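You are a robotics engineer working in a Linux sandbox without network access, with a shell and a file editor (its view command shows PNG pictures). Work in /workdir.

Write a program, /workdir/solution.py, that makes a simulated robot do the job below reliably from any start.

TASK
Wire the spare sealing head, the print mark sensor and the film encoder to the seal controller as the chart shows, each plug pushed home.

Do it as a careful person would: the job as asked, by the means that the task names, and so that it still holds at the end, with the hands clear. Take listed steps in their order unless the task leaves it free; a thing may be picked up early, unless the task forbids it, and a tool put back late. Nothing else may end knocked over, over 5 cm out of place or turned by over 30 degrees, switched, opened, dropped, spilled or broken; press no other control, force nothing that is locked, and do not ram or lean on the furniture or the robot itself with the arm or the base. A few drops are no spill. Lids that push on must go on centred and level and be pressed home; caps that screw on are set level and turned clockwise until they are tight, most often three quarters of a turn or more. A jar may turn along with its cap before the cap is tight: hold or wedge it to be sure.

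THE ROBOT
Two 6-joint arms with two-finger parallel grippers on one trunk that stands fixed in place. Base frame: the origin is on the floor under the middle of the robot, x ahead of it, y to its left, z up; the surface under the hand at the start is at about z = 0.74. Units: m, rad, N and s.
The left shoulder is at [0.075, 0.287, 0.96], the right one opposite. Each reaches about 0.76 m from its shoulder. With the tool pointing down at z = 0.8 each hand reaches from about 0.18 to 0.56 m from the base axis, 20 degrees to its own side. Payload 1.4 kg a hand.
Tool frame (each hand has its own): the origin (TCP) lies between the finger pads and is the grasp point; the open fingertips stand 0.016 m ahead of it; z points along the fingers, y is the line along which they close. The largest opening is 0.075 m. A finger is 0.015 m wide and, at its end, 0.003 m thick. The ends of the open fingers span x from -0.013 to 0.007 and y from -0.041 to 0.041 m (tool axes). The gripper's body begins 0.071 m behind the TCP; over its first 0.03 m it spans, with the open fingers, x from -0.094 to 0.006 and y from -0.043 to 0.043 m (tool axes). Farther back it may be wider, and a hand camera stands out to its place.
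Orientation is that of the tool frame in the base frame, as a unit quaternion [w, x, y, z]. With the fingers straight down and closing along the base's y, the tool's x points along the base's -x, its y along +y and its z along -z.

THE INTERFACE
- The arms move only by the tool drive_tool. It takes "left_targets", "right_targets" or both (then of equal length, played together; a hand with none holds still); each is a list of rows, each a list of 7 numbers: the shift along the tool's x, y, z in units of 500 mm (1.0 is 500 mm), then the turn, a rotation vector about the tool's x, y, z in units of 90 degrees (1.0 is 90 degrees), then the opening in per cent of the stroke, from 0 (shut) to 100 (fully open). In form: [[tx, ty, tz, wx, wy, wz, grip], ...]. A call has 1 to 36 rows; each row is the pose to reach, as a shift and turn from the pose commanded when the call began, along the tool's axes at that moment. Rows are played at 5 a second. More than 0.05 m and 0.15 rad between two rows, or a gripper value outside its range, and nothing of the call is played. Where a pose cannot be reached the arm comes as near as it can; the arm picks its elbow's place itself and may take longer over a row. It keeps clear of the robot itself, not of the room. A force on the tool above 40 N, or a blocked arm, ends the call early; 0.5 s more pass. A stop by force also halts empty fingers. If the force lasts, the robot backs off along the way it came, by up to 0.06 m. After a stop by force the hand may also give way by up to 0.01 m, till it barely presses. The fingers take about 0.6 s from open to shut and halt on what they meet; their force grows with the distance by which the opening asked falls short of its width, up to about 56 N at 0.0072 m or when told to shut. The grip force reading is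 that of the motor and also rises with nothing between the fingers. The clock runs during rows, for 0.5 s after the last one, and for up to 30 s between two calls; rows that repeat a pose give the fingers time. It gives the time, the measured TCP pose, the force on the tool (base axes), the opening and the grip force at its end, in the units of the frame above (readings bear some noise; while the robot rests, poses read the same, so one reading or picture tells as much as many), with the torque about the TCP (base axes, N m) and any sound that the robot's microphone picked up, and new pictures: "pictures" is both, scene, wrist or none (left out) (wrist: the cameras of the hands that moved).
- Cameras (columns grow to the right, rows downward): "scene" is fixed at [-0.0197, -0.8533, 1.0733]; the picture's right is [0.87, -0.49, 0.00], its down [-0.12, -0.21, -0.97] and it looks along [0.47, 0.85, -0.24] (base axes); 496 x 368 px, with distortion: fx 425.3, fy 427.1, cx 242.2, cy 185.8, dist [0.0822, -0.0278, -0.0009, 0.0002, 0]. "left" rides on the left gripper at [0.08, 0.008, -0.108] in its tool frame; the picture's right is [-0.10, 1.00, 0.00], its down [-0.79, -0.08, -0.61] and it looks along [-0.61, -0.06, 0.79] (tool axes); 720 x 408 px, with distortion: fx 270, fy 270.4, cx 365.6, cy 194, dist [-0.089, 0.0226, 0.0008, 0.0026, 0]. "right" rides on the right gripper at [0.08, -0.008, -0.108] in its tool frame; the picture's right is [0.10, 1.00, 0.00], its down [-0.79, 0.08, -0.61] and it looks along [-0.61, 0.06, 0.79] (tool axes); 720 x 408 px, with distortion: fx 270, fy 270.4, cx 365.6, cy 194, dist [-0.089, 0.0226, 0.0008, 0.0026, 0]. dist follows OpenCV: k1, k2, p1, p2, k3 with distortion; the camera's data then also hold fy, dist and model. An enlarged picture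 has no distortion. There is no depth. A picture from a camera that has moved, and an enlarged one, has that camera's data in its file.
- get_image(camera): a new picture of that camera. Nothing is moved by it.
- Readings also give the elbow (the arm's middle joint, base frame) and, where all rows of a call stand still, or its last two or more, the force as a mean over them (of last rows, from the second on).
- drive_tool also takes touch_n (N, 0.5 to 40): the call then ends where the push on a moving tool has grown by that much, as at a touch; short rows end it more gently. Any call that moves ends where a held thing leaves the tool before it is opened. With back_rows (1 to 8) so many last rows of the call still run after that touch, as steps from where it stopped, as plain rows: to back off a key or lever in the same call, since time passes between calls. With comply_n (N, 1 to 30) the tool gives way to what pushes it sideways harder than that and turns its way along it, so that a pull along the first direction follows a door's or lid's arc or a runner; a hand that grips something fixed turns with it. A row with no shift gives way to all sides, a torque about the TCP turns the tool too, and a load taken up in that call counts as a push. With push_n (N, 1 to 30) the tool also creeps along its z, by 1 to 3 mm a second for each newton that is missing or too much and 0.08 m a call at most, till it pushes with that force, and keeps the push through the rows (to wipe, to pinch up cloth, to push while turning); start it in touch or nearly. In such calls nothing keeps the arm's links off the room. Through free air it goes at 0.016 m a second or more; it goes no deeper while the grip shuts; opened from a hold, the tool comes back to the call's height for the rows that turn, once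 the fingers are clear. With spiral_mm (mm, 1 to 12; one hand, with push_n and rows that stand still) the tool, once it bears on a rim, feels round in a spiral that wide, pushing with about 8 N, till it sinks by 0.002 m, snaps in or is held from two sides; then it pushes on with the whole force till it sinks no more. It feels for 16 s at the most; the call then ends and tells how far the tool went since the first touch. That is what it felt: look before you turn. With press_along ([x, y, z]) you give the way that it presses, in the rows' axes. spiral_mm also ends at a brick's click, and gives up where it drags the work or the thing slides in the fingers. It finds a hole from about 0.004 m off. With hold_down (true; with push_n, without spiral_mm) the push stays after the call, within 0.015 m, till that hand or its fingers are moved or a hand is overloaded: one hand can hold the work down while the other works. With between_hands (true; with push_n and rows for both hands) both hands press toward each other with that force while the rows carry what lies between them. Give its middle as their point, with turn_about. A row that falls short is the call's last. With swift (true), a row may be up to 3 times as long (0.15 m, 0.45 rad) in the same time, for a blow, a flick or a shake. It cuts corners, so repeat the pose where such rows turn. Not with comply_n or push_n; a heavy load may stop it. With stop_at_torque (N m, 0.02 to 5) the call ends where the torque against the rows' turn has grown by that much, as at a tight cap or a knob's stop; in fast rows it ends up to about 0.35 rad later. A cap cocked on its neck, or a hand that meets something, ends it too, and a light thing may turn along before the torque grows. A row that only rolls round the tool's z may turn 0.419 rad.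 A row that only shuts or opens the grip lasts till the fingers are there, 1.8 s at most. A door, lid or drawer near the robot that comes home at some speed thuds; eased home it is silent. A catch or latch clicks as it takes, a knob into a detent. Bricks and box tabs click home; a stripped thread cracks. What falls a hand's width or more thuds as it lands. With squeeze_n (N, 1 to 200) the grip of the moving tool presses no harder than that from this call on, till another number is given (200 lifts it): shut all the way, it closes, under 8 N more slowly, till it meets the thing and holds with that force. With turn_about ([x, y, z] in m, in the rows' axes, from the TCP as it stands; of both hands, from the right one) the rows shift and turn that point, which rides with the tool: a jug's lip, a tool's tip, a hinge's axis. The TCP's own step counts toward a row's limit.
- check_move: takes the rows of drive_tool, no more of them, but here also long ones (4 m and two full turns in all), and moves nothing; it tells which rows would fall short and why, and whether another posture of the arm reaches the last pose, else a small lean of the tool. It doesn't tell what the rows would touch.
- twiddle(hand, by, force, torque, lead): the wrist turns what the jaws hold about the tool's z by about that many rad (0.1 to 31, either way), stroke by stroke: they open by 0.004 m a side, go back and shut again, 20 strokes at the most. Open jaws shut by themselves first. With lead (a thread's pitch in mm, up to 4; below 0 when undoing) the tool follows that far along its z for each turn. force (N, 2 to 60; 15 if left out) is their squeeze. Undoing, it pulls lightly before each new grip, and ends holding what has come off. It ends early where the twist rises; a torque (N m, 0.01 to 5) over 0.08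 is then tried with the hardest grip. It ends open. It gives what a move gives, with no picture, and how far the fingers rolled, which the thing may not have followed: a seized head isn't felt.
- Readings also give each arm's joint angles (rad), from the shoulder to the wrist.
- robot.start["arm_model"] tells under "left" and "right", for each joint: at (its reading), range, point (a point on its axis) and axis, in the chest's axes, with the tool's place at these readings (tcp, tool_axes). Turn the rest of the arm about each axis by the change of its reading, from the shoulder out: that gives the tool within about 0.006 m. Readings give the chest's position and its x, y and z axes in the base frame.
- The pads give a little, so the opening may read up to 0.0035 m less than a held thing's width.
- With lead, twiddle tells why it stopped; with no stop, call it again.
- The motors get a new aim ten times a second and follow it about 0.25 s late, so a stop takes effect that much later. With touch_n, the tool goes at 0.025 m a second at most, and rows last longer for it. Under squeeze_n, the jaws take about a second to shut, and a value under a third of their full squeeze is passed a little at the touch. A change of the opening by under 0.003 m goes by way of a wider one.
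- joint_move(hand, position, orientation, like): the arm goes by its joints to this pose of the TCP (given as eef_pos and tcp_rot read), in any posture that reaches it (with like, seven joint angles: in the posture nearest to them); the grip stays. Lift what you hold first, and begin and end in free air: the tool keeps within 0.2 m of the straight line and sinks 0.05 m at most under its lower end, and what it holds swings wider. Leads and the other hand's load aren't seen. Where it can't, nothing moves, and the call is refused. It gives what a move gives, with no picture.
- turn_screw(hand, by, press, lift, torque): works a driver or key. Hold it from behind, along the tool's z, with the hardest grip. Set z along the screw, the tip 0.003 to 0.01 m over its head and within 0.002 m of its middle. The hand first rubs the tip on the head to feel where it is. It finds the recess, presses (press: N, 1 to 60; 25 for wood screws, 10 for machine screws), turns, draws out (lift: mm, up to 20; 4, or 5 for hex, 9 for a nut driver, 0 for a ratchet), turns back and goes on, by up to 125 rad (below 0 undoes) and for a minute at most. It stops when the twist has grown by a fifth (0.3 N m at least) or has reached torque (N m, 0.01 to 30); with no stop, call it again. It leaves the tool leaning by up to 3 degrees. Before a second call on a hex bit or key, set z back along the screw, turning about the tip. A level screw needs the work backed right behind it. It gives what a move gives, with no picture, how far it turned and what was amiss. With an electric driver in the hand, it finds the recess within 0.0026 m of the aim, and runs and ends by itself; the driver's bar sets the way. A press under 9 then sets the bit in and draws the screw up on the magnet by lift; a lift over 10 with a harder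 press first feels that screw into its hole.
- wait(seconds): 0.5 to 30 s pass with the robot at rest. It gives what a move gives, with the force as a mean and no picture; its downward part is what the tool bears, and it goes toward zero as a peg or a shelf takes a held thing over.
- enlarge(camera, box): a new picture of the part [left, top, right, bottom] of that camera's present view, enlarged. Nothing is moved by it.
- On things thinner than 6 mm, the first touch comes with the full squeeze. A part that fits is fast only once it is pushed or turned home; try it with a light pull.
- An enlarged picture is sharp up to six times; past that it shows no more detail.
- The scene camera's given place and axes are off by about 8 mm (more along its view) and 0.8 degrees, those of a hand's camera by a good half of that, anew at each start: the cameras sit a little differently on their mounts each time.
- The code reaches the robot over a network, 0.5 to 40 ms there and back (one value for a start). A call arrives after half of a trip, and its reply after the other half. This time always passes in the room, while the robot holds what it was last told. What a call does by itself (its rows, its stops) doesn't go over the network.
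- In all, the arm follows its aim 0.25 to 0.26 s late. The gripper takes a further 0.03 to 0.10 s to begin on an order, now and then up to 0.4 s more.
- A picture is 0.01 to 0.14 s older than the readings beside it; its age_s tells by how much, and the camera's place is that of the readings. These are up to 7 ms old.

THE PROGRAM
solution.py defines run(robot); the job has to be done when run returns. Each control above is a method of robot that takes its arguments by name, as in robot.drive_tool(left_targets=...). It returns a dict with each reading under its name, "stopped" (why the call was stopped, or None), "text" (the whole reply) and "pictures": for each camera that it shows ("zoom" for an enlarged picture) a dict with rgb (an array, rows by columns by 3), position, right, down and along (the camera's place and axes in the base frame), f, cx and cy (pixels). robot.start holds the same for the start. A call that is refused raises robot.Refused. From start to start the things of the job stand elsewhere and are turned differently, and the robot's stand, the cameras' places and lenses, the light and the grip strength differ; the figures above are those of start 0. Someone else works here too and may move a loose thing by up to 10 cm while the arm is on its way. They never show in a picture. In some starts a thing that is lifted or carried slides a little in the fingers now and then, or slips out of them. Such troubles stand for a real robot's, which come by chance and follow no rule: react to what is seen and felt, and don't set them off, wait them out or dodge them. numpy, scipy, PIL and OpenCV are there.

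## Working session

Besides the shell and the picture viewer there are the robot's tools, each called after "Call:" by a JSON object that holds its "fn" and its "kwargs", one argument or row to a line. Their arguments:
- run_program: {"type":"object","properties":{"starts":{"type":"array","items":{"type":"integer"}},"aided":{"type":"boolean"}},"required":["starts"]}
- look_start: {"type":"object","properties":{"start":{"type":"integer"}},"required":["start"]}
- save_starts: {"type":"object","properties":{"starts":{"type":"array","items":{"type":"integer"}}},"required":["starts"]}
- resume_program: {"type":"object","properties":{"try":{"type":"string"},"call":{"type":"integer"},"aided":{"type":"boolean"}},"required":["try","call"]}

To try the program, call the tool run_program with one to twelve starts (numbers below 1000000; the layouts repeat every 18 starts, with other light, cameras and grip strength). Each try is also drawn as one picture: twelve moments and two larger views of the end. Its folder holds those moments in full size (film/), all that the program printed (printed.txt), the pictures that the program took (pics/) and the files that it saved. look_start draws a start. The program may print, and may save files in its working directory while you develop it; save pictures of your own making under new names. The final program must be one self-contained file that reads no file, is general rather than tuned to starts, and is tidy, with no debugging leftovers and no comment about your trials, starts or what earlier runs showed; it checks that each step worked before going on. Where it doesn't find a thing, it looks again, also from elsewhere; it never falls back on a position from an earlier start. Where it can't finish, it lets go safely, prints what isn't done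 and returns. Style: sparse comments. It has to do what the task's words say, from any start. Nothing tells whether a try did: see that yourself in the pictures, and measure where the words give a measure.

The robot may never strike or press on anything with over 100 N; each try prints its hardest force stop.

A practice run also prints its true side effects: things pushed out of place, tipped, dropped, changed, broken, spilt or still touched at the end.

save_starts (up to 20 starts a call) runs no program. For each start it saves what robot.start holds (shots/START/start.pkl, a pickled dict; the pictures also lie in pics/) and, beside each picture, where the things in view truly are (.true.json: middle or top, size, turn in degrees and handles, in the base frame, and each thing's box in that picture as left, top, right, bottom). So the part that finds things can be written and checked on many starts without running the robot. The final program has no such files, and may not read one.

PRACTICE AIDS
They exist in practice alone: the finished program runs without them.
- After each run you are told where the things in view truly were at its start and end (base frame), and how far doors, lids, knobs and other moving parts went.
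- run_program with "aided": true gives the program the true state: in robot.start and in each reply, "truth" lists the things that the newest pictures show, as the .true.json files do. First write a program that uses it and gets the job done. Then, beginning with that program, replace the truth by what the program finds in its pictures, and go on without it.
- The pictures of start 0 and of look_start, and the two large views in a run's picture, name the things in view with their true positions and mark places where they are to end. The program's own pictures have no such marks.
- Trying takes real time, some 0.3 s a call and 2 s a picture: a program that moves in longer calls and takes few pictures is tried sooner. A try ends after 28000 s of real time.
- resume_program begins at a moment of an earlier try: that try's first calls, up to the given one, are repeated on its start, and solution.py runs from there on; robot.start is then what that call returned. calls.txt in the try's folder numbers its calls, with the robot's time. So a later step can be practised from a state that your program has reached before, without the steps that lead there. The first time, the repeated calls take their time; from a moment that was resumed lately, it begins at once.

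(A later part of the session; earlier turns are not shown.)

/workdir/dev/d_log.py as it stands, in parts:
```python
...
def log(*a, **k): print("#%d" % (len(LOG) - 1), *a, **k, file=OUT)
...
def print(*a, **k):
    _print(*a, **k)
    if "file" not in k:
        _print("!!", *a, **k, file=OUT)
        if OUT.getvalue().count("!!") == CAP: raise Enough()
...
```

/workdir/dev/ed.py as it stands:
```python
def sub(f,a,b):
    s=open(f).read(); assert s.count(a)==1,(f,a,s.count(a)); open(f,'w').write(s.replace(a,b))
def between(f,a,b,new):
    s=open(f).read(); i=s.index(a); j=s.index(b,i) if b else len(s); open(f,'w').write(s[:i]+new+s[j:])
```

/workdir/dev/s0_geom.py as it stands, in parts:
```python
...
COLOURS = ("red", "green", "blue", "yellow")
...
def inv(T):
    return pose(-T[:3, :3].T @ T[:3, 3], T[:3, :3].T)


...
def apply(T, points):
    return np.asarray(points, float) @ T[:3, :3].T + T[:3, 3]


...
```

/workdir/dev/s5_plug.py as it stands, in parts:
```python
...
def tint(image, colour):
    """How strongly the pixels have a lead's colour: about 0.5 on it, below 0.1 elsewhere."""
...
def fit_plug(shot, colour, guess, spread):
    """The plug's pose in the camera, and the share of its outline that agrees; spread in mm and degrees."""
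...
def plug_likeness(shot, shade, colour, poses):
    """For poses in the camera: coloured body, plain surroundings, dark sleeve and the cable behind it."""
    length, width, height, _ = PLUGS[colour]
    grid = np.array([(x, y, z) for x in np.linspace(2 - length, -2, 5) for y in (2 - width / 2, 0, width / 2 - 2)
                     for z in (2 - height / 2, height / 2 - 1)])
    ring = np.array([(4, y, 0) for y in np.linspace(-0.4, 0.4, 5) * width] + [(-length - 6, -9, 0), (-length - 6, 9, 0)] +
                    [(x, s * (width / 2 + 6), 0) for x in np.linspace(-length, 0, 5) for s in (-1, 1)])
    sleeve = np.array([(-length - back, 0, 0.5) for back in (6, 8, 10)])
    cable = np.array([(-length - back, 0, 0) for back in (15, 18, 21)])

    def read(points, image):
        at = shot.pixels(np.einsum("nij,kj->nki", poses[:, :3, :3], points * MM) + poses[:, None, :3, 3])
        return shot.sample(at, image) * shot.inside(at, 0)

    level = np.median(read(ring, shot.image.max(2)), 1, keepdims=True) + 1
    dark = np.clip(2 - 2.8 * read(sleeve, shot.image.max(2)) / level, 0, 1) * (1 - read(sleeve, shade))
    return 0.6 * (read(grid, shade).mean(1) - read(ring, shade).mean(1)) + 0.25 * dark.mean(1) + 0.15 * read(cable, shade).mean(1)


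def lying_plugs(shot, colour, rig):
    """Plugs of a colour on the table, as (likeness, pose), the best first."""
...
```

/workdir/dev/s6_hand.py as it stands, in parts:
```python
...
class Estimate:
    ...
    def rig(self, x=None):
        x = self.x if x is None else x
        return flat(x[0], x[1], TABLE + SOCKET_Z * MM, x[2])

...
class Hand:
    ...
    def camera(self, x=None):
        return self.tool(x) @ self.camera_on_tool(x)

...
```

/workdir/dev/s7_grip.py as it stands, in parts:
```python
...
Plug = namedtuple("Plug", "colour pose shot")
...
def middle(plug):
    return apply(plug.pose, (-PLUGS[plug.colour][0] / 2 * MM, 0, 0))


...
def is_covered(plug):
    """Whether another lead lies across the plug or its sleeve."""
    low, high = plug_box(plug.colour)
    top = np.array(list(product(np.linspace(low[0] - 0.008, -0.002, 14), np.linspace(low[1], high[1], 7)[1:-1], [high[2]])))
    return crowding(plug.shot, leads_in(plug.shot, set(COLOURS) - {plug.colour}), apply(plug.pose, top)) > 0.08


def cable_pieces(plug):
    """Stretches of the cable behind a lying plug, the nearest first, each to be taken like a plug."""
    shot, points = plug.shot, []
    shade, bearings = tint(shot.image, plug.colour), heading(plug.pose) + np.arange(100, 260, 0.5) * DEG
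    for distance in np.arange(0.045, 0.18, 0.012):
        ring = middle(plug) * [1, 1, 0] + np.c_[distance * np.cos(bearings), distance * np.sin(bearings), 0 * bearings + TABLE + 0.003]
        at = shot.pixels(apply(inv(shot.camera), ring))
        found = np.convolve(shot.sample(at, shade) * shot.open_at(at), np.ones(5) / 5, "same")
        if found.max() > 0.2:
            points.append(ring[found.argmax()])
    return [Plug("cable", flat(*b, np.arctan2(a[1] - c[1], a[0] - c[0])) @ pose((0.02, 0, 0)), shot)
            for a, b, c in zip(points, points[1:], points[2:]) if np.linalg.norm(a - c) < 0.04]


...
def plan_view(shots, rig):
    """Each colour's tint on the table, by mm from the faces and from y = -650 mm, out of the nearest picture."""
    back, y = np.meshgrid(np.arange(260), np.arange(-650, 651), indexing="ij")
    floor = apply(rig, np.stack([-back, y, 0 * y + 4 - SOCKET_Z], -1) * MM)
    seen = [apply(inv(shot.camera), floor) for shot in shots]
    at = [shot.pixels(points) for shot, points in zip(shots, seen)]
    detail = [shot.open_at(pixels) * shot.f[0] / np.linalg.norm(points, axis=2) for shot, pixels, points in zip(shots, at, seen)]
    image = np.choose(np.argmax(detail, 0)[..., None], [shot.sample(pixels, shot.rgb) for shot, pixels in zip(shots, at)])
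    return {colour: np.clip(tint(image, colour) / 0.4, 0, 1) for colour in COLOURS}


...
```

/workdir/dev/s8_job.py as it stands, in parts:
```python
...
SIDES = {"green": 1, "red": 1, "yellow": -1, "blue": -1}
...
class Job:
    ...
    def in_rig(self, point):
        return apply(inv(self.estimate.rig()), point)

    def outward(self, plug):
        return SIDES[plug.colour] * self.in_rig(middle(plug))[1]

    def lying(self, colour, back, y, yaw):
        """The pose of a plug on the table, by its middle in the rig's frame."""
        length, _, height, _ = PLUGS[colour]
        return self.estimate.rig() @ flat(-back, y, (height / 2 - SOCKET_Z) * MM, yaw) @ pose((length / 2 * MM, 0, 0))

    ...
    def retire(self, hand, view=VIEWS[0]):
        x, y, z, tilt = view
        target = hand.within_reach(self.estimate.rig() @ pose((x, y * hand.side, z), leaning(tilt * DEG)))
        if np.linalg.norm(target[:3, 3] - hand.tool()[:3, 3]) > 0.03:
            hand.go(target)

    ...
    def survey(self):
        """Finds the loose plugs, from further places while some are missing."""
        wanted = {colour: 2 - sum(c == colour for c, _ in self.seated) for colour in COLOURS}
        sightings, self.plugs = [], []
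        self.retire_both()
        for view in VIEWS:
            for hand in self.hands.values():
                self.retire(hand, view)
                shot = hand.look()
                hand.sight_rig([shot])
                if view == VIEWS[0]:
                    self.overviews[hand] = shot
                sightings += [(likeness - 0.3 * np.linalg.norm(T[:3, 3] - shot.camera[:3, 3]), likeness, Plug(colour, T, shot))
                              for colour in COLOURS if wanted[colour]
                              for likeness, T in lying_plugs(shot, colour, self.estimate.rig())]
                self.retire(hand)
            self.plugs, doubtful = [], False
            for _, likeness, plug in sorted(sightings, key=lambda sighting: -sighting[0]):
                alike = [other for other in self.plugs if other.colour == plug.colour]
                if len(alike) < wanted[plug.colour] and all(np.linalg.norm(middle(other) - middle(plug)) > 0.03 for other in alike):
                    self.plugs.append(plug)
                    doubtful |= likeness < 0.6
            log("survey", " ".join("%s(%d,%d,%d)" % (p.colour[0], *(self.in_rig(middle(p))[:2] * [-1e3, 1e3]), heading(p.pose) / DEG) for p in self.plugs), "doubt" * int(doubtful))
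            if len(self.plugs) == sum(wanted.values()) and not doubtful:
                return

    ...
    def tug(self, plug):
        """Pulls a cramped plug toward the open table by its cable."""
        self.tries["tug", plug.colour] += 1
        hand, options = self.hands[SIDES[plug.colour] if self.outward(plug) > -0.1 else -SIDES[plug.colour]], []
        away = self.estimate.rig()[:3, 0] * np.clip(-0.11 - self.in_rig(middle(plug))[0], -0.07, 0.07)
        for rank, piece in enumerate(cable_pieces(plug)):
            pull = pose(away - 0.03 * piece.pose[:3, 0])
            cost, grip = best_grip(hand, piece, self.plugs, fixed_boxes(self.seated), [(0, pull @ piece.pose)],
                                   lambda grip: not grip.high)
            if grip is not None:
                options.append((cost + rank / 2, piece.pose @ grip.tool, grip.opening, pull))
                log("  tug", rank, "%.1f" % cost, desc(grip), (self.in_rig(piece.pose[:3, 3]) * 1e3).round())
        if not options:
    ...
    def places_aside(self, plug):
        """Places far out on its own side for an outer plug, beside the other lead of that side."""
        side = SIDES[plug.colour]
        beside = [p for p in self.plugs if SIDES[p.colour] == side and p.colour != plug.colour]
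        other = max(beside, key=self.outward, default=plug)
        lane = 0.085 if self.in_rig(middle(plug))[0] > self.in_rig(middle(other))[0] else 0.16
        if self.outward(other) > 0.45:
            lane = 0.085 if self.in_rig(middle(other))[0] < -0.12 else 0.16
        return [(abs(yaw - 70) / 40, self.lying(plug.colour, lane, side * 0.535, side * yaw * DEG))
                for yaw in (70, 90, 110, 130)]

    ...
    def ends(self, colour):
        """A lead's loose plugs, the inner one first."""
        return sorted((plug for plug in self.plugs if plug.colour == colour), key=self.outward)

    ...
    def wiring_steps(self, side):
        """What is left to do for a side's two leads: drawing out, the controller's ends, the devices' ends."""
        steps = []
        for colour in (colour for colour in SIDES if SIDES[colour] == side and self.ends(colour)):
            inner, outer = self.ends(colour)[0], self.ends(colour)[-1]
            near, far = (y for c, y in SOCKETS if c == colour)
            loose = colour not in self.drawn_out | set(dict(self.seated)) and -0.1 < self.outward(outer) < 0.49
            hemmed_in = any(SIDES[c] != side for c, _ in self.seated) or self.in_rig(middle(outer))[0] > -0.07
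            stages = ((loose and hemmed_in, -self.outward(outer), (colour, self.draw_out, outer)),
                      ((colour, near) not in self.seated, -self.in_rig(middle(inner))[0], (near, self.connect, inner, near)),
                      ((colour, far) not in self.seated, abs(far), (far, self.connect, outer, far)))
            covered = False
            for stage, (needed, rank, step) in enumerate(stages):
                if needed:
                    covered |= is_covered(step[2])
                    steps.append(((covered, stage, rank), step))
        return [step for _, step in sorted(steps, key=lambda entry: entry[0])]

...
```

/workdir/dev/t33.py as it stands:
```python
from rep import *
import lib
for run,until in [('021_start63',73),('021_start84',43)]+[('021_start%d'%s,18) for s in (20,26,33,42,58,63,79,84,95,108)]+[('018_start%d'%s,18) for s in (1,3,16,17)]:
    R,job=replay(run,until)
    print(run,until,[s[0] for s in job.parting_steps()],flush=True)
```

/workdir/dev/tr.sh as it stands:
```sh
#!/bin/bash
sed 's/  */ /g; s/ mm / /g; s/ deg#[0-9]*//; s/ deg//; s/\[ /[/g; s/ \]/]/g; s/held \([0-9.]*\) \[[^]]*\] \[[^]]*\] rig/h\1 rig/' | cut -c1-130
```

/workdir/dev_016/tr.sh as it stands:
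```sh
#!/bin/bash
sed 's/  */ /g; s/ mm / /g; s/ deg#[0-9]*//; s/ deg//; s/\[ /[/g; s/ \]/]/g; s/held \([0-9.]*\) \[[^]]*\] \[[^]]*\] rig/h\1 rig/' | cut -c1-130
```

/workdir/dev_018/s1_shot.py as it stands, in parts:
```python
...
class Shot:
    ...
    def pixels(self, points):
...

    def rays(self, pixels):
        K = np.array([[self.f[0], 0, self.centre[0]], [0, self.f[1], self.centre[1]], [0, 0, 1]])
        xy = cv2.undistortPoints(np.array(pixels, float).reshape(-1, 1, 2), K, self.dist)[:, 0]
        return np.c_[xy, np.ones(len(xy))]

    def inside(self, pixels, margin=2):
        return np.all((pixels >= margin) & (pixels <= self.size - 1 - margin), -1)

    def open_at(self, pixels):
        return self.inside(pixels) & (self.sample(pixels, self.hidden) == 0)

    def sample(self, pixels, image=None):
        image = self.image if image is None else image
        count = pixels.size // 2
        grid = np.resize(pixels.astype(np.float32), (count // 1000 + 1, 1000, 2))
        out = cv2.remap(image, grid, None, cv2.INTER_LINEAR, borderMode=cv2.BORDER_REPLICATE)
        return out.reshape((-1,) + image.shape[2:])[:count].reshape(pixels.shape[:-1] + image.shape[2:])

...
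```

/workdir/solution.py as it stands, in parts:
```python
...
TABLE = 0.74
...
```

```bash
cd /workdir/dev; python - <<'E'
from ed import *
between('s1_shot.py','    def rays(self','    def inside(self','')
sub('s5_plug.py','''    return 0.6 * (read(grid, shade).mean(1) - read(ring, shade).mean(1)) + 0.25 * dark.mean(1) + 0.15 * read(cable, shade).mean(1)
''','''    body = read(grid, shade).mean(1) - read(ring, shade).mean(1)
    return 0.6 * body + 0.25 * dark.mean(1) + 0.15 * read(cable, shade).mean(1)
''')
sub('s7_grip.py','''    top = np.array(list(product(np.linspace(low[0] - 0.008, -0.002, 14), np.linspace(low[1], high[1], 7)[1:-1], [high[2]])))
''','''    top = list(product(np.linspace(low[0] - 0.008, -0.002, 14), np.linspace(low[1], high[1], 7)[1:-1], [high[2]]))
''')
sub('s7_grip.py','''        ring = middle(plug) * [1, 1, 0] + np.c_[distance * np.cos(bearings), distance * np.sin(bearings), 0 * bearings + TABLE + 0.003]
''','''        ring = np.r_[middle(plug)[:2], TABLE + 0.003] + distance * np.c_[np.cos(bearings), np.sin(bearings), 0 * bearings]
''')
E
./final.sh; for n in $(awk 'length>124{print NR}' ../solution.py); do sed -n ${n}p ../solution.py; done
```

```text
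1487 ../solution.py
undefined []
long lines [(851, 128), (946, 129), (1053, 127), (1060, 132), (1089, 129)]
    points = np.vstack([(s * part[:, None] + (1 - s) * part[None]).reshape(-1, 3) for part in parts for s in (0.17, 0.33, 0.5)])
    detail = [shot.open_at(pixels) * shot.f[0] / np.linalg.norm(points, axis=2) for shot, pixels, points in zip(shots, at, seen)]
                sightings += [(likeness - 0.3 * np.linalg.norm(T[:3, 3] - shot.camera[:3, 3]), likeness, Plug(colour, T, shot))
                if len(alike) < wanted[plug.colour] and all(np.linalg.norm(middle(other) - middle(plug)) > 0.03 for other in alike):
            seen, agreed = max((seen, agreed), fit_plug(close, hand.colour, seen, (5, 1.5, 4, 3, 12, 3)), key=lambda fit: fit[1])
                      ((colour, near) not in self.seated, -self.in_rig(middle(inner))[0], (near, self.connect, inner, near)),
```

```bash
cd /workdir/dev; python - <<'E'
from ed import *
sub('s7_grip.py','''    points = np.vstack([(s * part[:, None] + (1 - s) * part[None]).reshape(-1, 3) for part in parts for s in (0.17, 0.33, 0.5)])
    return np.unique(points.round(4), axis=0)''','''    points = [(s * part[:, None] + (1 - s) * part[None]).reshape(-1, 3) for part in parts for s in (0.17, 0.33, 0.5)]
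    return np.unique(np.vstack(points).round(4), axis=0)''')
between('s7_grip.py','''    seen = [apply(inv(shot.camera), floor) for shot in shots]''','''    return {colour: np.clip(tint(image''','''    views, details = [], []
    for shot in shots:
        seen = apply(inv(shot.camera), floor)
        at = shot.pixels(seen)
        views.append(shot.sample(at, shot.rgb))
        details.append(shot.open_at(at) * shot.f[0] / np.linalg.norm(seen, axis=2))
    image = np.choose(np.argmax(details, 0)[..., None], views)
''')
between('s8_job.py','''                sightings += [''','''            log("survey"''','''                for colour in (colour for colour in COLOURS if wanted[colour]):
                    for likeness, T in lying_plugs(shot, colour, self.estimate.rig()):
                        distance = np.linalg.norm(T[:3, 3] - shot.camera[:3, 3])
                        sightings.append((likeness - 0.3 * distance, likeness, Plug(colour, T, shot)))
                self.retire(hand)
            self.plugs, doubtful = [], False
            for _, likeness, plug in sorted(sightings, key=lambda sighting: -sighting[0]):
                gaps = [np.linalg.norm(middle(other) - middle(plug)) for other in self.ends(plug.colour)]
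                if len(gaps) < wanted[plug.colour] and min(gaps, default=1) > 0.03:
                    self.plugs.append(plug)
                    doubtful |= likeness < 0.6
''')
sub('s8_job.py','''            seen, agreed = max((seen, agreed), fit_plug(close, hand.colour, seen, (5, 1.5, 4, 3, 12, 3)), key=lambda fit: fit[1])
''','''            wider = fit_plug(close, hand.colour, seen, (5, 1.5, 4, 3, 12, 3))
            seen, agreed = max((seen, agreed), wider, key=lambda fit: fit[1])
''')
between('s8_job.py','''            hemmed_in =''','''            covered = False''','''            hemmed_in = any(SIDES[c] != side for c, _ in self.seated) or self.back(outer) < 0.07
            stages = ((loose and hemmed_in, -self.outward(outer), (colour, self.draw_out, outer)),
                      ((colour, near) not in self.seated, self.back(inner), (near, self.connect, inner, near)),
                      ((colour, far) not in self.seated, abs(far), (far, self.connect, outer, far)))
''')
sub('s8_job.py','''    def lying(self''','''    def back(self, plug):
        return -self.in_rig(middle(plug))[0]

    def lying(self''')
sub('s8_job.py','np.clip(-0.11 - self.in_rig(middle(plug))[0], -0.07, 0.07)','np.clip(self.back(plug) - 0.11, -0.07, 0.07)')
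sub('s8_job.py','0.085 if self.in_rig(middle(plug))[0] > self.in_rig(middle(other))[0] else 0.16','0.085 if self.back(plug) < self.back(other) else 0.16')
sub('s8_job.py','0.085 if self.in_rig(middle(other))[0] < -0.12 else 0.16','0.085 if self.back(other) > 0.12 else 0.16')
E
./final.sh; ./build.sh d_log.py; timeout 200 python t33.py | head -3; mkdir -p ../dev_022; cp s*.py ../dev_022/
```

```text
1495 ../solution.py
undefined []
long lines []
1550 ../solution.py
021_start63 73 []
021_start84 43 []
021_start20 18 [('red', 'yellow')]Traceback (most recent call last):
  File "/workdir/dev/t33.py", line 5, in <module>
    print(run,until,[s[0] for s in job.parting_steps()],flush=True)
    ~~~~~^^^^^^^^^^^^^^^^^^^^^^^^^^^^^^^^^^^^^^^^^^^^^^^^^^^^^^^^^^
BrokenPipeError: [Errno 32] Broken pipe
Exception ignored on flushing sys.stdout:
BrokenPipeError: [Errno 32] Broken pipe
```

Call:
{"fn": "run_program", "kwargs": {
  "starts": [1207,2307,3412,4511,5611,6710,7810,8909,153,156,169,184]
}}

```text
start 1207: the program ran to its end; ended at 559 s after 447 calls; force stops 0; side effects: none; picture: runs/022_start1207/film.png
truly, at the start (base frame, m): green probe lead middle [0.41, 0.036, 0.743]; green plug middle [0.374, 0.261, 0.747], turned 6.0 degrees; green plug middle [0.446, -0.189, 0.747], turned -171.0 degrees; red heater lead middle [0.385, 0.062, 0.745]; red plug middle [0.431, 0.286, 0.748], turned -11.0 degrees; red plug middle [0.343, -0.163, 0.748], turned 170.0 degrees; blue encoder lead middle [0.303, -0.179, 0.743]; blue plug middle [0.266, 0.044, 0.747], turned 9.0 degrees; blue plug middle [0.34, -0.403, 0.747], turned -171.0 degrees; yellow eye lead middle [0.355, -0.086, 0.743]; yellow plug middle [0.348, 0.138, 0.747], turned 2.0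 degrees; yellow plug middle [0.364, -0.311, 0.747], turned -178.0 degrees
truly, at the end (base frame, m): green probe lead middle [0.344, 0.107, 0.756]; green plug middle [0.46, 0.165, 0.778], turned -90.0 degrees; green plug middle [0.46, 0.045, 0.778], turned -89.0 degrees; red heater lead middle [0.355, 0.104, 0.761]; red plug middle [0.461, 0.235, 0.778], turned -89.0 degrees; red plug middle [0.462, -0.025, 0.778], turned -90.0 degrees; blue encoder lead middle [0.359, -0.236, 0.762]; blue plug middle [0.459, -0.095, 0.778], turned -90.0 degrees; blue plug middle [0.459, -0.375, 0.778], turned -90.0 degrees; yellow eye lead middle [0.34, -0.217, 0.756]; yellow plug middle [0.458, -0.165, 0.778], turned -90.0 degrees; yellow plug middle [0.458, -0.272, 0.778], turned -90.0 degrees
Setback: the plug does not go in.
seated 8 steps 12 t 558 real 1579

start 2307: the program ran to its end; ended at 438 s after 325 calls; force stops 0; side effects: none; picture: runs/022_start2307/film.png
truly, at the start (base frame, m): green probe lead middle [0.438, 0.155, 0.743]; green plug middle [0.44, 0.382, 0.747], turned 0.0 degrees; green plug middle [0.439, -0.072, 0.747], turned -178.0 degrees; red heater lead middle [0.344, 0.143, 0.743]; red plug middle [0.356, 0.373, 0.748], turned -3.0 degrees; red plug middle [0.331, -0.086, 0.748], turned 177.0 degrees; blue encoder lead middle [0.3, -0.011, 0.743]; blue plug middle [0.289, 0.216, 0.747], turned 3.0 degrees; blue plug middle [0.312, -0.237, 0.747], turned -177.0 degrees; yellow eye lead middle [0.409, -0.043, 0.743]; yellow plug middle [0.382, 0.18, 0.747], turned 8.0 degrees; yellow plug middle [0.444, -0.266, 0.747], turned -172.0 degrees; wiring chart middle [0.731, 0.17, 0.873], turned -106.0 degrees
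truly, at the end (base frame, m): green probe lead middle [0.342, 0.217, 0.758]; green plug middle [0.46, 0.265, 0.778], turned -90.0 degrees; green plug middle [0.46, 0.145, 0.778], turned -90.0 degrees; red heater lead middle [0.359, 0.201, 0.758]; red plug middle [0.463, 0.335, 0.778], turned -90.0 degrees; red plug middle [0.462, 0.075, 0.778], turned -90.0 degrees; blue encoder lead middle [0.359, -0.136, 0.762]; blue plug middle [0.46, 0.005, 0.778], turned -90.0 degrees; blue plug middle [0.459, -0.275, 0.777], turned -90.0 degrees; yellow eye lead middle [0.34, -0.118, 0.756]; yellow plug middle [0.458, -0.065, 0.778], turned -90.0 degrees; yellow plug middle [0.458, -0.172, 0.778], turned -90.0 degrees
seated 8 steps 11 t 438 real 1290

start 3412: the program ran to its end; ended at 457 s after 329 calls; force stops 0; side effects: none; picture: runs/022_start3412/film.png
truly, at the start (base frame, m): green probe lead middle [0.424, 0.109, 0.743]; green plug middle [0.433, 0.336, 0.747], turned -2.0 degrees; green plug middle [0.415, -0.118, 0.747], turned 178.0 degrees; red heater lead middle [0.33, 0.159, 0.743]; red plug middle [0.33, 0.388, 0.748], turned 1.0 degrees; red plug middle [0.304, -0.068, 0.748], turned 166.0 degrees; blue encoder lead middle [0.264, 0.094, 0.743]; blue plug middle [0.259, 0.32, 0.747], turned 1.0 degrees; blue plug middle [0.27, -0.133, 0.747], turned -179.0 degrees; yellow eye lead middle [0.361, 0.034, 0.743]; yellow plug middle [0.388, 0.257, 0.747], turned -7.0 degrees; yellow plug middle [0.333, -0.189, 0.747], turned 173.0 degrees
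truly, at the end (base frame, m): green probe lead middle [0.34, 0.21, 0.757]; green plug middle [0.46, 0.265, 0.778], turned -90.0 degrees; green plug middle [0.46, 0.145, 0.778], turned -90.0 degrees; red heater lead middle [0.356, 0.204, 0.758]; red plug middle [0.462, 0.335, 0.778], turned -90.0 degrees; red plug middle [0.462, 0.075, 0.778], turned -90.0 degrees; blue encoder lead middle [0.36, -0.136, 0.762]; blue plug middle [0.46, 0.005, 0.778], turned -90.0 degrees; blue plug middle [0.459, -0.275, 0.778], turned -90.0 degrees; yellow eye lead middle [0.34, -0.118, 0.756]; yellow plug middle [0.458, -0.065, 0.778], turned -90.0 degrees; yellow plug middle [0.458, -0.172, 0.778], turned -90.0 degrees
seated 8 steps 11 t 456 real 1305

start 4511: the program ran to its end; ended at 426 s after 334 calls; force stops 0; side effects: none; picture: runs/022_start4511/film.png
truly, at the start (base frame, m): green probe lead middle [0.412, 0.109, 0.743]; green plug middle [0.393, 0.335, 0.747], turned 6.0 degrees; green plug middle [0.45, -0.113, 0.747], turned -164.0 degrees; red heater lead middle [0.301, 0.038, 0.743]; red plug middle [0.293, 0.267, 0.748], turned 2.0 degrees; red plug middle [0.309, -0.192, 0.748], turned -178.0 degrees; blue encoder lead middle [0.334, -0.136, 0.743]; blue plug middle [0.345, 0.09, 0.747], turned -3.0 degrees; blue plug middle [0.324, -0.362, 0.747], turned 177.0 degrees; yellow eye lead middle [0.429, -0.135, 0.743]; yellow plug middle [0.449, 0.088, 0.747], turned -3.0 degrees; yellow plug middle [0.408, -0.358, 0.747], turned 177.0 degrees
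truly, at the end (base frame, m): green probe lead middle [0.341, 0.158, 0.756]; green plug middle [0.46, 0.215, 0.778], turned -90.0 degrees; green plug middle [0.46, 0.095, 0.778], turned -90.0 degrees; red heater lead middle [0.355, 0.154, 0.762]; red plug middle [0.462, 0.285, 0.778], turned -90.0 degrees; red plug middle [0.462, 0.025, 0.778], turned -90.0 degrees; blue encoder lead middle [0.36, -0.186, 0.762]; blue plug middle [0.459, -0.045, 0.778], turned -90.0 degrees; blue plug middle [0.459, -0.325, 0.778], turned -90.0 degrees; yellow eye lead middle [0.34, -0.166, 0.756]; yellow plug middle [0.458, -0.115, 0.778], turned -90.0 degrees; yellow plug middle [0.458, -0.222, 0.778], turned -90.0 degrees
seated 8 steps 10 t 426 real 1237

start 5611: the program ran to its end; ended at 511 s after 449 calls; force stops 0; side effects: none; picture: runs/022_start5611/film.png
truly, at the start (base frame, m): green probe lead middle [0.454, 0.083, 0.743]; green plug middle [0.445, 0.309, 0.747], turned 0.0 degrees; green plug middle [0.5, -0.137, 0.747], turned -163.0 degrees; red heater lead middle [0.389, 0.1, 0.743]; red plug middle [0.391, 0.33, 0.748], turned 0.0 degrees; red plug middle [0.387, -0.129, 0.748], turned 180.0 degrees; blue encoder lead middle [0.327, 0.069, 0.743]; blue plug middle [0.339, 0.295, 0.747], turned -3.0 degrees; blue plug middle [0.316, -0.157, 0.747], turned 177.0 degrees; yellow eye lead middle [0.424, -0.095, 0.743]; yellow plug middle [0.407, 0.13, 0.747], turned 5.0 degrees; yellow plug middle [0.443, -0.319, 0.747], turned -175.0 degrees
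truly, at the end (base frame, m): green probe lead middle [0.413, 0.188, 0.759]; green plug middle [0.51, 0.265, 0.778], turned -90.0 degrees; green plug middle [0.51, 0.145, 0.778], turned -90.0 degrees; red heater lead middle [0.405, 0.203, 0.758]; red plug middle [0.512, 0.335, 0.778], turned -90.0 degrees; red plug middle [0.512, 0.075, 0.778], turned -90.0 degrees; blue encoder lead middle [0.409, -0.135, 0.762]; blue plug middle [0.509, 0.005, 0.778], turned -90.0 degrees; blue plug middle [0.509, -0.275, 0.778], turned -92.0 degrees; yellow eye lead middle [0.39, -0.115, 0.756]; yellow plug middle [0.508, -0.065, 0.778], turned -90.0 degrees; yellow plug middle [0.508, -0.172, 0.778], turned -90.0 degrees
Setback: the plug does not go in.
seated 8 steps 11 t 510 real 1444

start 6710: the program ran to its end; ended at 445 s after 326 calls; force stops 0; side effects: none; picture: runs/022_start6710/film.png
truly, at the start (base frame, m): green probe lead middle [0.479, -0.004, 0.743]; green plug middle [0.461, 0.222, 0.747], turned 5.0 degrees; green plug middle [0.497, -0.231, 0.747], turned -175.0 degrees; red heater lead middle [0.389, 0.009, 0.743]; red plug middle [0.386, 0.239, 0.748], turned 1.0 degrees; red plug middle [0.392, -0.22, 0.748], turned -179.0 degrees; blue encoder lead middle [0.324, -0.128, 0.743]; blue plug middle [0.342, 0.098, 0.747], turned -5.0 degrees; blue plug middle [0.306, -0.354, 0.747], turned 175.0 degrees; yellow eye lead middle [0.449, -0.08, 0.743]; yellow plug middle [0.416, 0.142, 0.747], turned 8.0 degrees; yellow plug middle [0.482, -0.303, 0.747], turned -172.0 degrees
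truly, at the end (base frame, m): green probe lead middle [0.39, 0.114, 0.757]; green plug middle [0.51, 0.165, 0.778], turned -90.0 degrees; green plug middle [0.51, 0.045, 0.778], turned -90.0 degrees; red heater lead middle [0.407, 0.104, 0.758]; red plug middle [0.512, 0.235, 0.778], turned -90.0 degrees; red plug middle [0.512, -0.025, 0.778], turned -90.0 degrees; blue encoder lead middle [0.409, -0.236, 0.762]; blue plug middle [0.509, -0.095, 0.778], turned -90.0 degrees; blue plug middle [0.509, -0.375, 0.778], turned -90.0 degrees; yellow eye lead middle [0.39, -0.215, 0.756]; yellow plug middle [0.508, -0.165, 0.778], turned -90.0 degrees; yellow plug middle [0.508, -0.272, 0.778], turned -90.0 degrees
seated 8 steps 11 t 445 real 1302

start 7810: the program ran to its end; ended at 432 s after 322 calls; force stops 0; side effects: none; picture: runs/022_start7810/film.png
truly, at the start (base frame, m): green probe lead middle [0.418, 0.15, 0.743]; green plug middle [0.422, 0.376, 0.747], turned -1.0 degrees; green plug middle [0.413, -0.077, 0.747], turned 179.0 degrees; red heater lead middle [0.332, 0.124, 0.744]; red plug middle [0.315, 0.352, 0.748], turned 4.0 degrees; red plug middle [0.301, -0.099, 0.752], turned 160.0 degrees; blue encoder lead middle [0.308, -0.115, 0.743]; blue plug middle [0.274, 0.108, 0.747], turned 9.0 degrees; blue plug middle [0.342, -0.339, 0.747], turned -171.0 degrees; yellow eye lead middle [0.33, 0.007, 0.743]; yellow plug middle [0.299, 0.228, 0.747], turned 3.0 degrees; yellow plug middle [0.366, -0.214, 0.747], turned -172.0 degrees
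truly, at the end (base frame, m): green probe lead middle [0.344, 0.221, 0.758]; green plug middle [0.46, 0.265, 0.778], turned -90.0 degrees; green plug middle [0.46, 0.145, 0.778], turned -90.0 degrees; red heater lead middle [0.357, 0.205, 0.758]; red plug middle [0.463, 0.335, 0.778], turned -90.0 degrees; red plug middle [0.462, 0.075, 0.778], turned -90.0 degrees; blue encoder lead middle [0.36, -0.135, 0.763]; blue plug middle [0.459, 0.005, 0.778], turned -91.0 degrees; blue plug middle [0.459, -0.275, 0.778], turned -90.0 degrees; yellow eye lead middle [0.34, -0.114, 0.756]; yellow plug middle [0.457, -0.065, 0.778], turned -92.0 degrees; yellow plug middle [0.457, -0.172, 0.778], turned -91.0 degrees
seated 8 steps 11 t 432 real 1225

start 8909: the program ran to its end; ended at 425 s after 303 calls; force stops 0; side effects: none; picture: runs/022_start8909/film.png
truly, at the start (base frame, m): green probe lead middle [0.473, 0.096, 0.743]; green plug middle [0.459, 0.323, 0.747], turned 4.0 degrees; green plug middle [0.488, -0.13, 0.747], turned -176.0 degrees; red heater lead middle [0.372, 0.109, 0.744]; red plug middle [0.41, 0.335, 0.748], turned -7.0 degrees; red plug middle [0.307, -0.11, 0.748], turned 157.0 degrees; blue encoder lead middle [0.36, -0.039, 0.743]; blue plug middle [0.34, 0.187, 0.747], turned 5.0 degrees; blue plug middle [0.381, -0.264, 0.747], turned -173.0 degrees; yellow eye lead middle [0.427, -0.031, 0.743]; yellow plug middle [0.412, 0.193, 0.747], turned 4.0 degrees; yellow plug middle [0.441, -0.256, 0.747], turned -176.0 degrees
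truly, at the end (base frame, m): green probe lead middle [0.405, 0.242, 0.757]; green plug middle [0.51, 0.265, 0.778], turned -90.0 degrees; green plug middle [0.51, 0.145, 0.778], turned -90.0 degrees; red heater lead middle [0.42, 0.198, 0.76]; red plug middle [0.513, 0.335, 0.778], turned -90.0 degrees; red plug middle [0.512, 0.075, 0.778], turned -90.0 degrees; blue encoder lead middle [0.409, -0.136, 0.763]; blue plug middle [0.509, 0.005, 0.778], turned -90.0 degrees; blue plug middle [0.509, -0.275, 0.778], turned -90.0 degrees; yellow eye lead middle [0.39, -0.117, 0.756]; yellow plug middle [0.508, -0.065, 0.778], turned -90.0 degrees; yellow plug middle [0.507, -0.172, 0.778], turned -90.0 degrees
seated 8 steps 11 t 424 real 1252

start 153: the program ran to its end; ended at 427 s after 326 calls; force stops 0; side effects: none; picture: runs/022_start153/film.png
truly, at the start (base frame, m): green probe lead middle [0.416, 0.059, 0.744]; green plug middle [0.414, 0.284, 0.747], turned 1.0 degrees; green plug middle [0.41, -0.165, 0.747], turned 179.0 degrees; red heater lead middle [0.346, 0.098, 0.743]; red plug middle [0.35, 0.328, 0.748], turned -1.0 degrees; red plug middle [0.341, -0.131, 0.748], turned 179.0 degrees; blue encoder lead middle [0.306, -0.214, 0.743]; blue plug middle [0.268, 0.009, 0.747], turned 10.0 degrees; blue plug middle [0.344, -0.438, 0.747], turned -170.0 degrees; yellow eye lead middle [0.424, -0.05, 0.744]; yellow plug middle [0.399, 0.17, 0.748], turned 12.0 degrees; yellow plug middle [0.445, -0.273, 0.747], turned -177.0 degrees
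truly, at the end (base frame, m): green probe lead middle [0.34, 0.11, 0.758]; green plug middle [0.46, 0.165, 0.778], turned -90.0 degrees; green plug middle [0.46, 0.045, 0.778], turned -90.0 degrees; red heater lead middle [0.356, 0.104, 0.758]; red plug middle [0.462, 0.235, 0.778], turned -90.0 degrees; red plug middle [0.462, -0.025, 0.778], turned -90.0 degrees; blue encoder lead middle [0.36, -0.236, 0.762]; blue plug middle [0.459, -0.095, 0.778], turned -90.0 degrees; blue plug middle [0.459, -0.375, 0.778], turned -90.0 degrees; yellow eye lead middle [0.34, -0.218, 0.756]; yellow plug middle [0.458, -0.165, 0.778], turned -90.0 degrees; yellow plug middle [0.458, -0.272, 0.778], turned -90.0 degrees
seated 8 steps 10 t 427 real 1236

start 156: the program ran to its end; ended at 660 s after 589 calls; force stops 0; side effects: none; picture: runs/022_start156/film.png
truly, at the start (base frame, m): green probe lead middle [0.477, -0.014, 0.743]; green plug middle [0.476, 0.211, 0.747], turned 0.0 degrees; green plug middle [0.471, -0.238, 0.747], turned 176.0 degrees; red heater lead middle [0.405, 0.041, 0.743]; red plug middle [0.415, 0.27, 0.748], turned -3.0 degrees; red plug middle [0.395, -0.188, 0.748], turned 177.0 degrees; blue encoder lead middle [0.34, -0.116, 0.743]; blue plug middle [0.311, 0.109, 0.747], turned 7.0 degrees; blue plug middle [0.37, -0.34, 0.747], turned -173.0 degrees; yellow eye lead middle [0.486, -0.152, 0.743]; yellow plug middle [0.496, 0.071, 0.747], turned -3.0 degrees; yellow plug middle [0.481, -0.375, 0.747], turned 177.0 degrees
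truly, at the end (base frame, m): green probe lead middle [0.39, 0.113, 0.757]; green plug middle [0.51, 0.165, 0.778], turned -90.0 degrees; green plug middle [0.51, 0.045, 0.778], turned -90.0 degrees; red heater lead middle [0.406, 0.104, 0.758]; red plug middle [0.512, 0.235, 0.778], turned -90.0 degrees; red plug middle [0.512, -0.025, 0.778], turned -90.0 degrees; blue encoder lead middle [0.409, -0.235, 0.762]; blue plug middle [0.509, -0.095, 0.778], turned -90.0 degrees; blue plug middle [0.509, -0.375, 0.778], turned -91.0 degrees; yellow eye lead middle [0.39, -0.213, 0.756]; yellow plug middle [0.508, -0.165, 0.778], turned -90.0 degrees; yellow plug middle [0.507, -0.272, 0.778], turned -90.0 degrees
Setback: the plug does not go in.
Setback: the plug does not go in.
Setback: the plug does not go in.
Setback: the plug sits badly in the fingers.
seated 8 steps 14 t 659 real 1811

start 169: the program ran to its end; ended at 440 s after 320 calls; force stops 0; side effects: none; picture: runs/022_start169/film.png
truly, at the start (base frame, m): green probe lead middle [0.475, -0.065, 0.744]; green plug middle [0.478, 0.16, 0.747], turned 1.0 degrees; green plug middle [0.479, -0.29, 0.747], turned 180.0 degrees; red heater lead middle [0.387, 0.097, 0.743]; red plug middle [0.408, 0.325, 0.748], turned -15.0 degrees; red plug middle [0.378, -0.132, 0.748], turned 176.0 degrees; blue encoder lead middle [0.449, 0.025, 0.743]; blue plug middle [0.417, 0.249, 0.747], turned 3.0 degrees; blue plug middle [0.488, -0.197, 0.748], turned -168.0 degrees; yellow eye lead middle [0.407, -0.079, 0.743]; yellow plug middle [0.398, 0.146, 0.747], turned 2.0 degrees; yellow plug middle [0.416, -0.303, 0.747], turned -178.0 degrees
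truly, at the end (base frame, m): green probe lead middle [0.39, 0.162, 0.757]; green plug middle [0.51, 0.215, 0.778], turned -90.0 degrees; green plug middle [0.51, 0.095, 0.778], turned -90.0 degrees; red heater lead middle [0.406, 0.154, 0.758]; red plug middle [0.512, 0.285, 0.778], turned -90.0 degrees; red plug middle [0.512, 0.025, 0.778], turned -90.0 degrees; blue encoder lead middle [0.411, -0.186, 0.756]; blue plug middle [0.509, -0.046, 0.778], turned -90.0 degrees; blue plug middle [0.509, -0.325, 0.777], turned -90.0 degrees; yellow eye lead middle [0.39, -0.159, 0.757]; yellow plug middle [0.508, -0.115, 0.778], turned -90.0 degrees; yellow plug middle [0.507, -0.222, 0.778], turned -92.0 degrees
seated 8 steps 10 t 439 real 1310

start 184: the program ran to its end; ended at 473 s after 376 calls; force stops 0; side effects: none; picture: runs/022_start184/film.png
truly, at the start (base frame, m): green probe lead middle [0.431, 0.082, 0.743]; green plug middle [0.417, 0.309, 0.747], turned 3.0 degrees; green plug middle [0.431, -0.145, 0.747], turned 171.0 degrees; red heater lead middle [0.312, 0.099, 0.743]; red plug middle [0.287, 0.327, 0.748], turned 6.0 degrees; red plug middle [0.337, -0.13, 0.748], turned -174.0 degrees; blue encoder lead middle [0.278, 0.017, 0.743]; blue plug middle [0.26, 0.243, 0.747], turned 5.0 degrees; blue plug middle [0.295, -0.209, 0.747], turned -175.0 degrees; yellow eye lead middle [0.441, -0.1, 0.744]; yellow plug middle [0.445, 0.124, 0.747], turned 1.0 degrees; yellow plug middle [0.44, -0.325, 0.747], turned 179.0 degrees
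truly, at the end (base frame, m): green probe lead middle [0.341, 0.212, 0.756]; green plug middle [0.46, 0.265, 0.778], turned -90.0 degrees; green plug middle [0.46, 0.145, 0.778], turned -90.0 degrees; red heater lead middle [0.355, 0.204, 0.762]; red plug middle [0.462, 0.335, 0.778], turned -89.0 degrees; red plug middle [0.462, 0.075, 0.778], turned -90.0 degrees; blue encoder lead middle [0.359, -0.136, 0.763]; blue plug middle [0.459, 0.005, 0.778], turned -90.0 degrees; blue plug middle [0.459, -0.275, 0.778], turned -90.0 degrees; yellow eye lead middle [0.34, -0.118, 0.756]; yellow plug middle [0.458, -0.065, 0.778], turned -90.0 degrees; yellow plug middle [0.458, -0.172, 0.778], turned -90.0 degrees
seated 8 steps 10 t 472 real 1414
```

```bash
cd /workdir/runs; sed -n '/STEP connect 295/,/survey/p' 022_start1207/trace.txt | ../dev/tr.sh | tail -14; grep inspect 022_start1207/trace.txt | ../dev/tr.sh; echo == 156; grep -E "STEP|!!" 022_start156/trace.txt | cut -c1-60 | tr '\n' ';'; ls 022_start1207
```

```text
#259 close 0.88 1 [-3.8 1.2 0.8] [0.3 0.2 -0.9]
#259 grip 0.0 left y0 l0 t30 50
#260 down miss [-0.3 1. -0.9]
#261 width -1.0
#264 held 0.74 [0.7 -0.1 -1.] [0.3 0.4 -0.1] hold [-28.7 0. 11.3] [-0.3 -0.4 0.1] room 7.2
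#267 h0.72 rig tip [-17.4 -1.1 -0.1] [0.1 0.3 0.3]
#267 hold [-28.9 0.1 11.3] [-0.3 -0.5 -0.] room 7.4
#270 h0.73 rig tip [-5.3 0.7 0.3] [-0. -0.1 0.1]
#272 press [3.5] tip 6.4 
#273 press [6] tip 8.6 
#274 press [9] tip 12.5 
#275 press [12, 20, 20, 20, 0] tip 18.1 snap
#277 h0.56 rig tip [18.5 -0.2 0.1] [-0.3 -1. 0.3]
#282 survey b(134,-342,-78) y(113,-78,84) y(82,-533,-72) b(210,104,102) 
#432 inspect green 225 0.82 [0.2 0.1 -0.3] [-0.3 0.3 -0.1]
#433 inspect red 295 0.83 [-1.4 -0.1 -0.1] [-0.1 0.2 0.7]
#436 inspect green 105 0.89 [-0.1 -0.2 -0.1] [-0.3 -0.3 0.4]
#437 inspect red 35 0.84 [0.2 0.1 -0.3] [-0.3 0.3 -0.1]
#441 inspect yellow -105 0.94 [0.1 0.1 0.1] [-0.1 0.2 -0.2]
#442 inspect blue -35 0.93 [0.8 0.1 0.1] [0.8 -0.1 0.]
#445 inspect yellow -212 0.93 [0. 0.2 0.1] [0.5 0.8 0.4]
#446 inspect blue -314.7 0.95 [0.3 -0. -0.4] [-1. -0.2 -0.1]
== 156
#18 STEP draw_out ('green', 'yellow') t=29;#44 STEP connect 105 t=81;#71 STEP connect 35 t=119;#107 STEP connect 225 t=166;#136 STEP connect 295 t=202;#166 STEP draw_out blue t=238;#179 STEP connect -105 t=262;#205 STEP connect -35 t=296;!! Setback: the plug does not go in.;#304 STEP connect -35 t=379;#331 STEP connect -212 t=411;#359 STEP connect -314.7 t=444;!! Setback: the plug does not go in.;#434 STEP connect -314.7 t=508;!! Setback: the plug does not go in.;#501 STEP connect -314.7 t=564;!! Setback: the plug sits badly in the fingers.;#546 STEP connect -314.7 t=612;calls.txt
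film
film.png
log.pkl
pics
printed.txt
solution.py
trace.txt
```

```bash
cd /workdir/runs; python - <<'E'
import glob,re,collections,numpy as np
S=collections.defaultdict(list); nosnap=[]
for d in sorted(glob.glob('02[12]_start*')+glob.glob('018_start*')):
    T=open(d+'/trace.txt').read().split('\n')
    for i,l in enumerate(T):
        m=re.match(r'#\d+ inspect (\w+) ([-\d.]+) (?:\d+ )?([\d.]+) \[\s*([-\d.]+)',l)
        if m: S[m.group(1)].append((float(m.group(4)),float(m.group(3)),d[2:]))
        if 'survey' in l and i>3 and 'tip' in T[i-1] and 'press' in T[i-2] and 'snap' not in T[i-2]: nosnap.append((d[2:],T[i-2][:60],T[i-1][-60:]))
for c,v in S.items():
    a=np.array([x[:2] for x in v]); print(c,len(v),np.percentile(a[:,0],[0,5,50,95,100]).round(1),'agree min',a[:,1].min(),sorted(v)[:3])
print(nosnap)
E
```

```text
green 96 [-0.3 -0.1  0.2  1.3  3.4] agree min 0.03 [(-0.3, 0.88, '2_start3412'), (-0.3, 0.91, '8_start13'), (-0.2, 0.9, '1_start63')]
red 96 [-1.7 -0.8  0.   0.3  1.9] agree min 0.8 [(-1.7, 0.88, '1_start108'), (-1.5, 0.82, '2_start8909'), (-1.4, 0.83, '2_start1207')]
yellow 96 [-0.6 -0.4  0.   0.2  0.4] agree min 0.83 [(-0.6, 0.91, '2_start169'), (-0.6, 0.93, '1_start20'), (-0.5, 0.93, '1_start20')]
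blue 96 [-1.3 -0.3  0.4  0.6  1.4] agree min 0.82 [(-1.3, 0.94, '1_start108'), (-1.2, 0.91, '8_start17'), (-1.2, 0.94, '8_start8')]
[]
```

```bash
cd /workdir/runs; python - <<'E'
import glob,re,collections,numpy as np
PIN={'green':14,'red':19,'blue':13,'yellow':10}
COL={'105':'green','225':'green','35':'red','295':'red','-35':'blue','-314.7':'blue','-105':'yellow','-212':'yellow'}
rows=collections.defaultdict(list); strokes=collections.defaultdict(list)
for d in sorted(glob.glob('02[12]_start*')+glob.glob('018_start*')):
    T=open(d+'/trace.txt').read().split('\n'); last={}; key=None
    for i,l in enumerate(T):
        m=re.search(r'STEP (connect|forced \w+) ([-\d.]+)',l)
        if m: key=m.group(2)
        if 'press [12' in l:
            m=re.search(r'tip \[\s*([-\d.]+)',T[i+1])
            if m:
                s=PIN[COL[key]]-float(m.group(1)); last[key]=s; strokes[COL[key]].append((round(s,1),'snap' in l))
        m=re.match(r'#\d+ inspect (\w+) ([-\d.]+) (?:\d+ )?([\d.]+) \[\s*([-\d.]+)',l)
        if m and m.group(2) in last and float(m.group(3))>0.5: rows[m.group(1)].append((last[m.group(2)],-float(m.group(4))))
for c,v in rows.items():
    a=np.array(v); print(c,len(a),'push',np.percentile(a[:,0],[0,10,50,90,100]).round(1),'insp',np.percentile(a[:,1],[0,10,50,90,100]).round(1),'corr %.2f'%np.corrcoef(a.T)[0,1],[(round(x,1),round(y,1)) for x,y in sorted(v,key=lambda r:-r[1])[:6]])
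    print('   no snap:',sorted(s for s,k in strokes[c] if not k)[:14],' snap:',sorted(s for s,k in strokes[c] if k)[-6:])
E
grep -o '"heard[^,]*' -r 022_start1207/calls.txt | head -2; python - <<'E'
import pickle
L=pickle.load(open('/workdir/runs/022_start1207/log.pkl','rb'))
for i in (275,278): print(i,L[i][2].get('heard'),L[i][2]['left_force'],L[i][2]['left_eef_pos'])
E
```

```text
green 90 push [-1.8 -0.1  0.7  1.7  2.1] insp [-1.3 -0.4 -0.2  0.1  0.3] corr 0.42 [(0.1, 0.3), (1.9, 0.3), (2.1, 0.2), (1.7, 0.2), (1.4, 0.1), (1.4, 0.1)]
   no snap: [4.6, 13.3, 13.5, 15.5]  snap: [1.7, 1.8, 1.9, 1.9, 2.0, 2.1]
red 96 push [-1.1 -0.6  0.   0.6  1.2] insp [-1.9 -0.3  0.   0.4  1.7] corr 0.18 [(-0.4, 1.7), (-0.6, 1.5), (0.3, 1.4), (0.5, 1.4), (1.2, 0.8), (0.9, 0.8)]
   no snap: [1.1, 2.1, 2.4, 2.8, 3.1, 3.3, 3.3, 3.7, 4.0, 16.0, 18.1, 18.1, 18.3, 18.6]  snap: [0.6, 0.6, 0.8, 0.8, 0.9, 1.2]
yellow 96 push [0.  0.4 0.8 1.4 2. ] insp [-0.4 -0.2  0.   0.2  0.6] corr 0.32 [(1.2, 0.6), (0.7, 0.6), (1.2, 0.5), (1.9, 0.5), (1.9, 0.4), (0.4, 0.4)]
   no snap: [10.2]  snap: [1.5, 1.6, 1.9, 1.9, 1.9, 2.0]
blue 96 push [-0.9 -0.6  0.4  1.2  2.1] insp [-1.4 -0.6 -0.4 -0.1  1.3] corr -0.03 [(1.0, 1.3), (-0.4, 1.2), (-0.6, 1.2), (1.0, 1.1), (-0.6, 0.9), (1.1, 0.1)]
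   no snap: [2.9, 5.9, 6.5, 11.8, 11.9, 12.0, 12.3]  snap: [1.4, 1.6, 2.0, 2.1, 2.1, 2.1]
275 snap [2.1, 0.5, -3.1] [0.4447, 0.2315, 0.795]
278 None [0.5, 0.4, -0.1] [0.4426, 0.2319, 0.7953]
```

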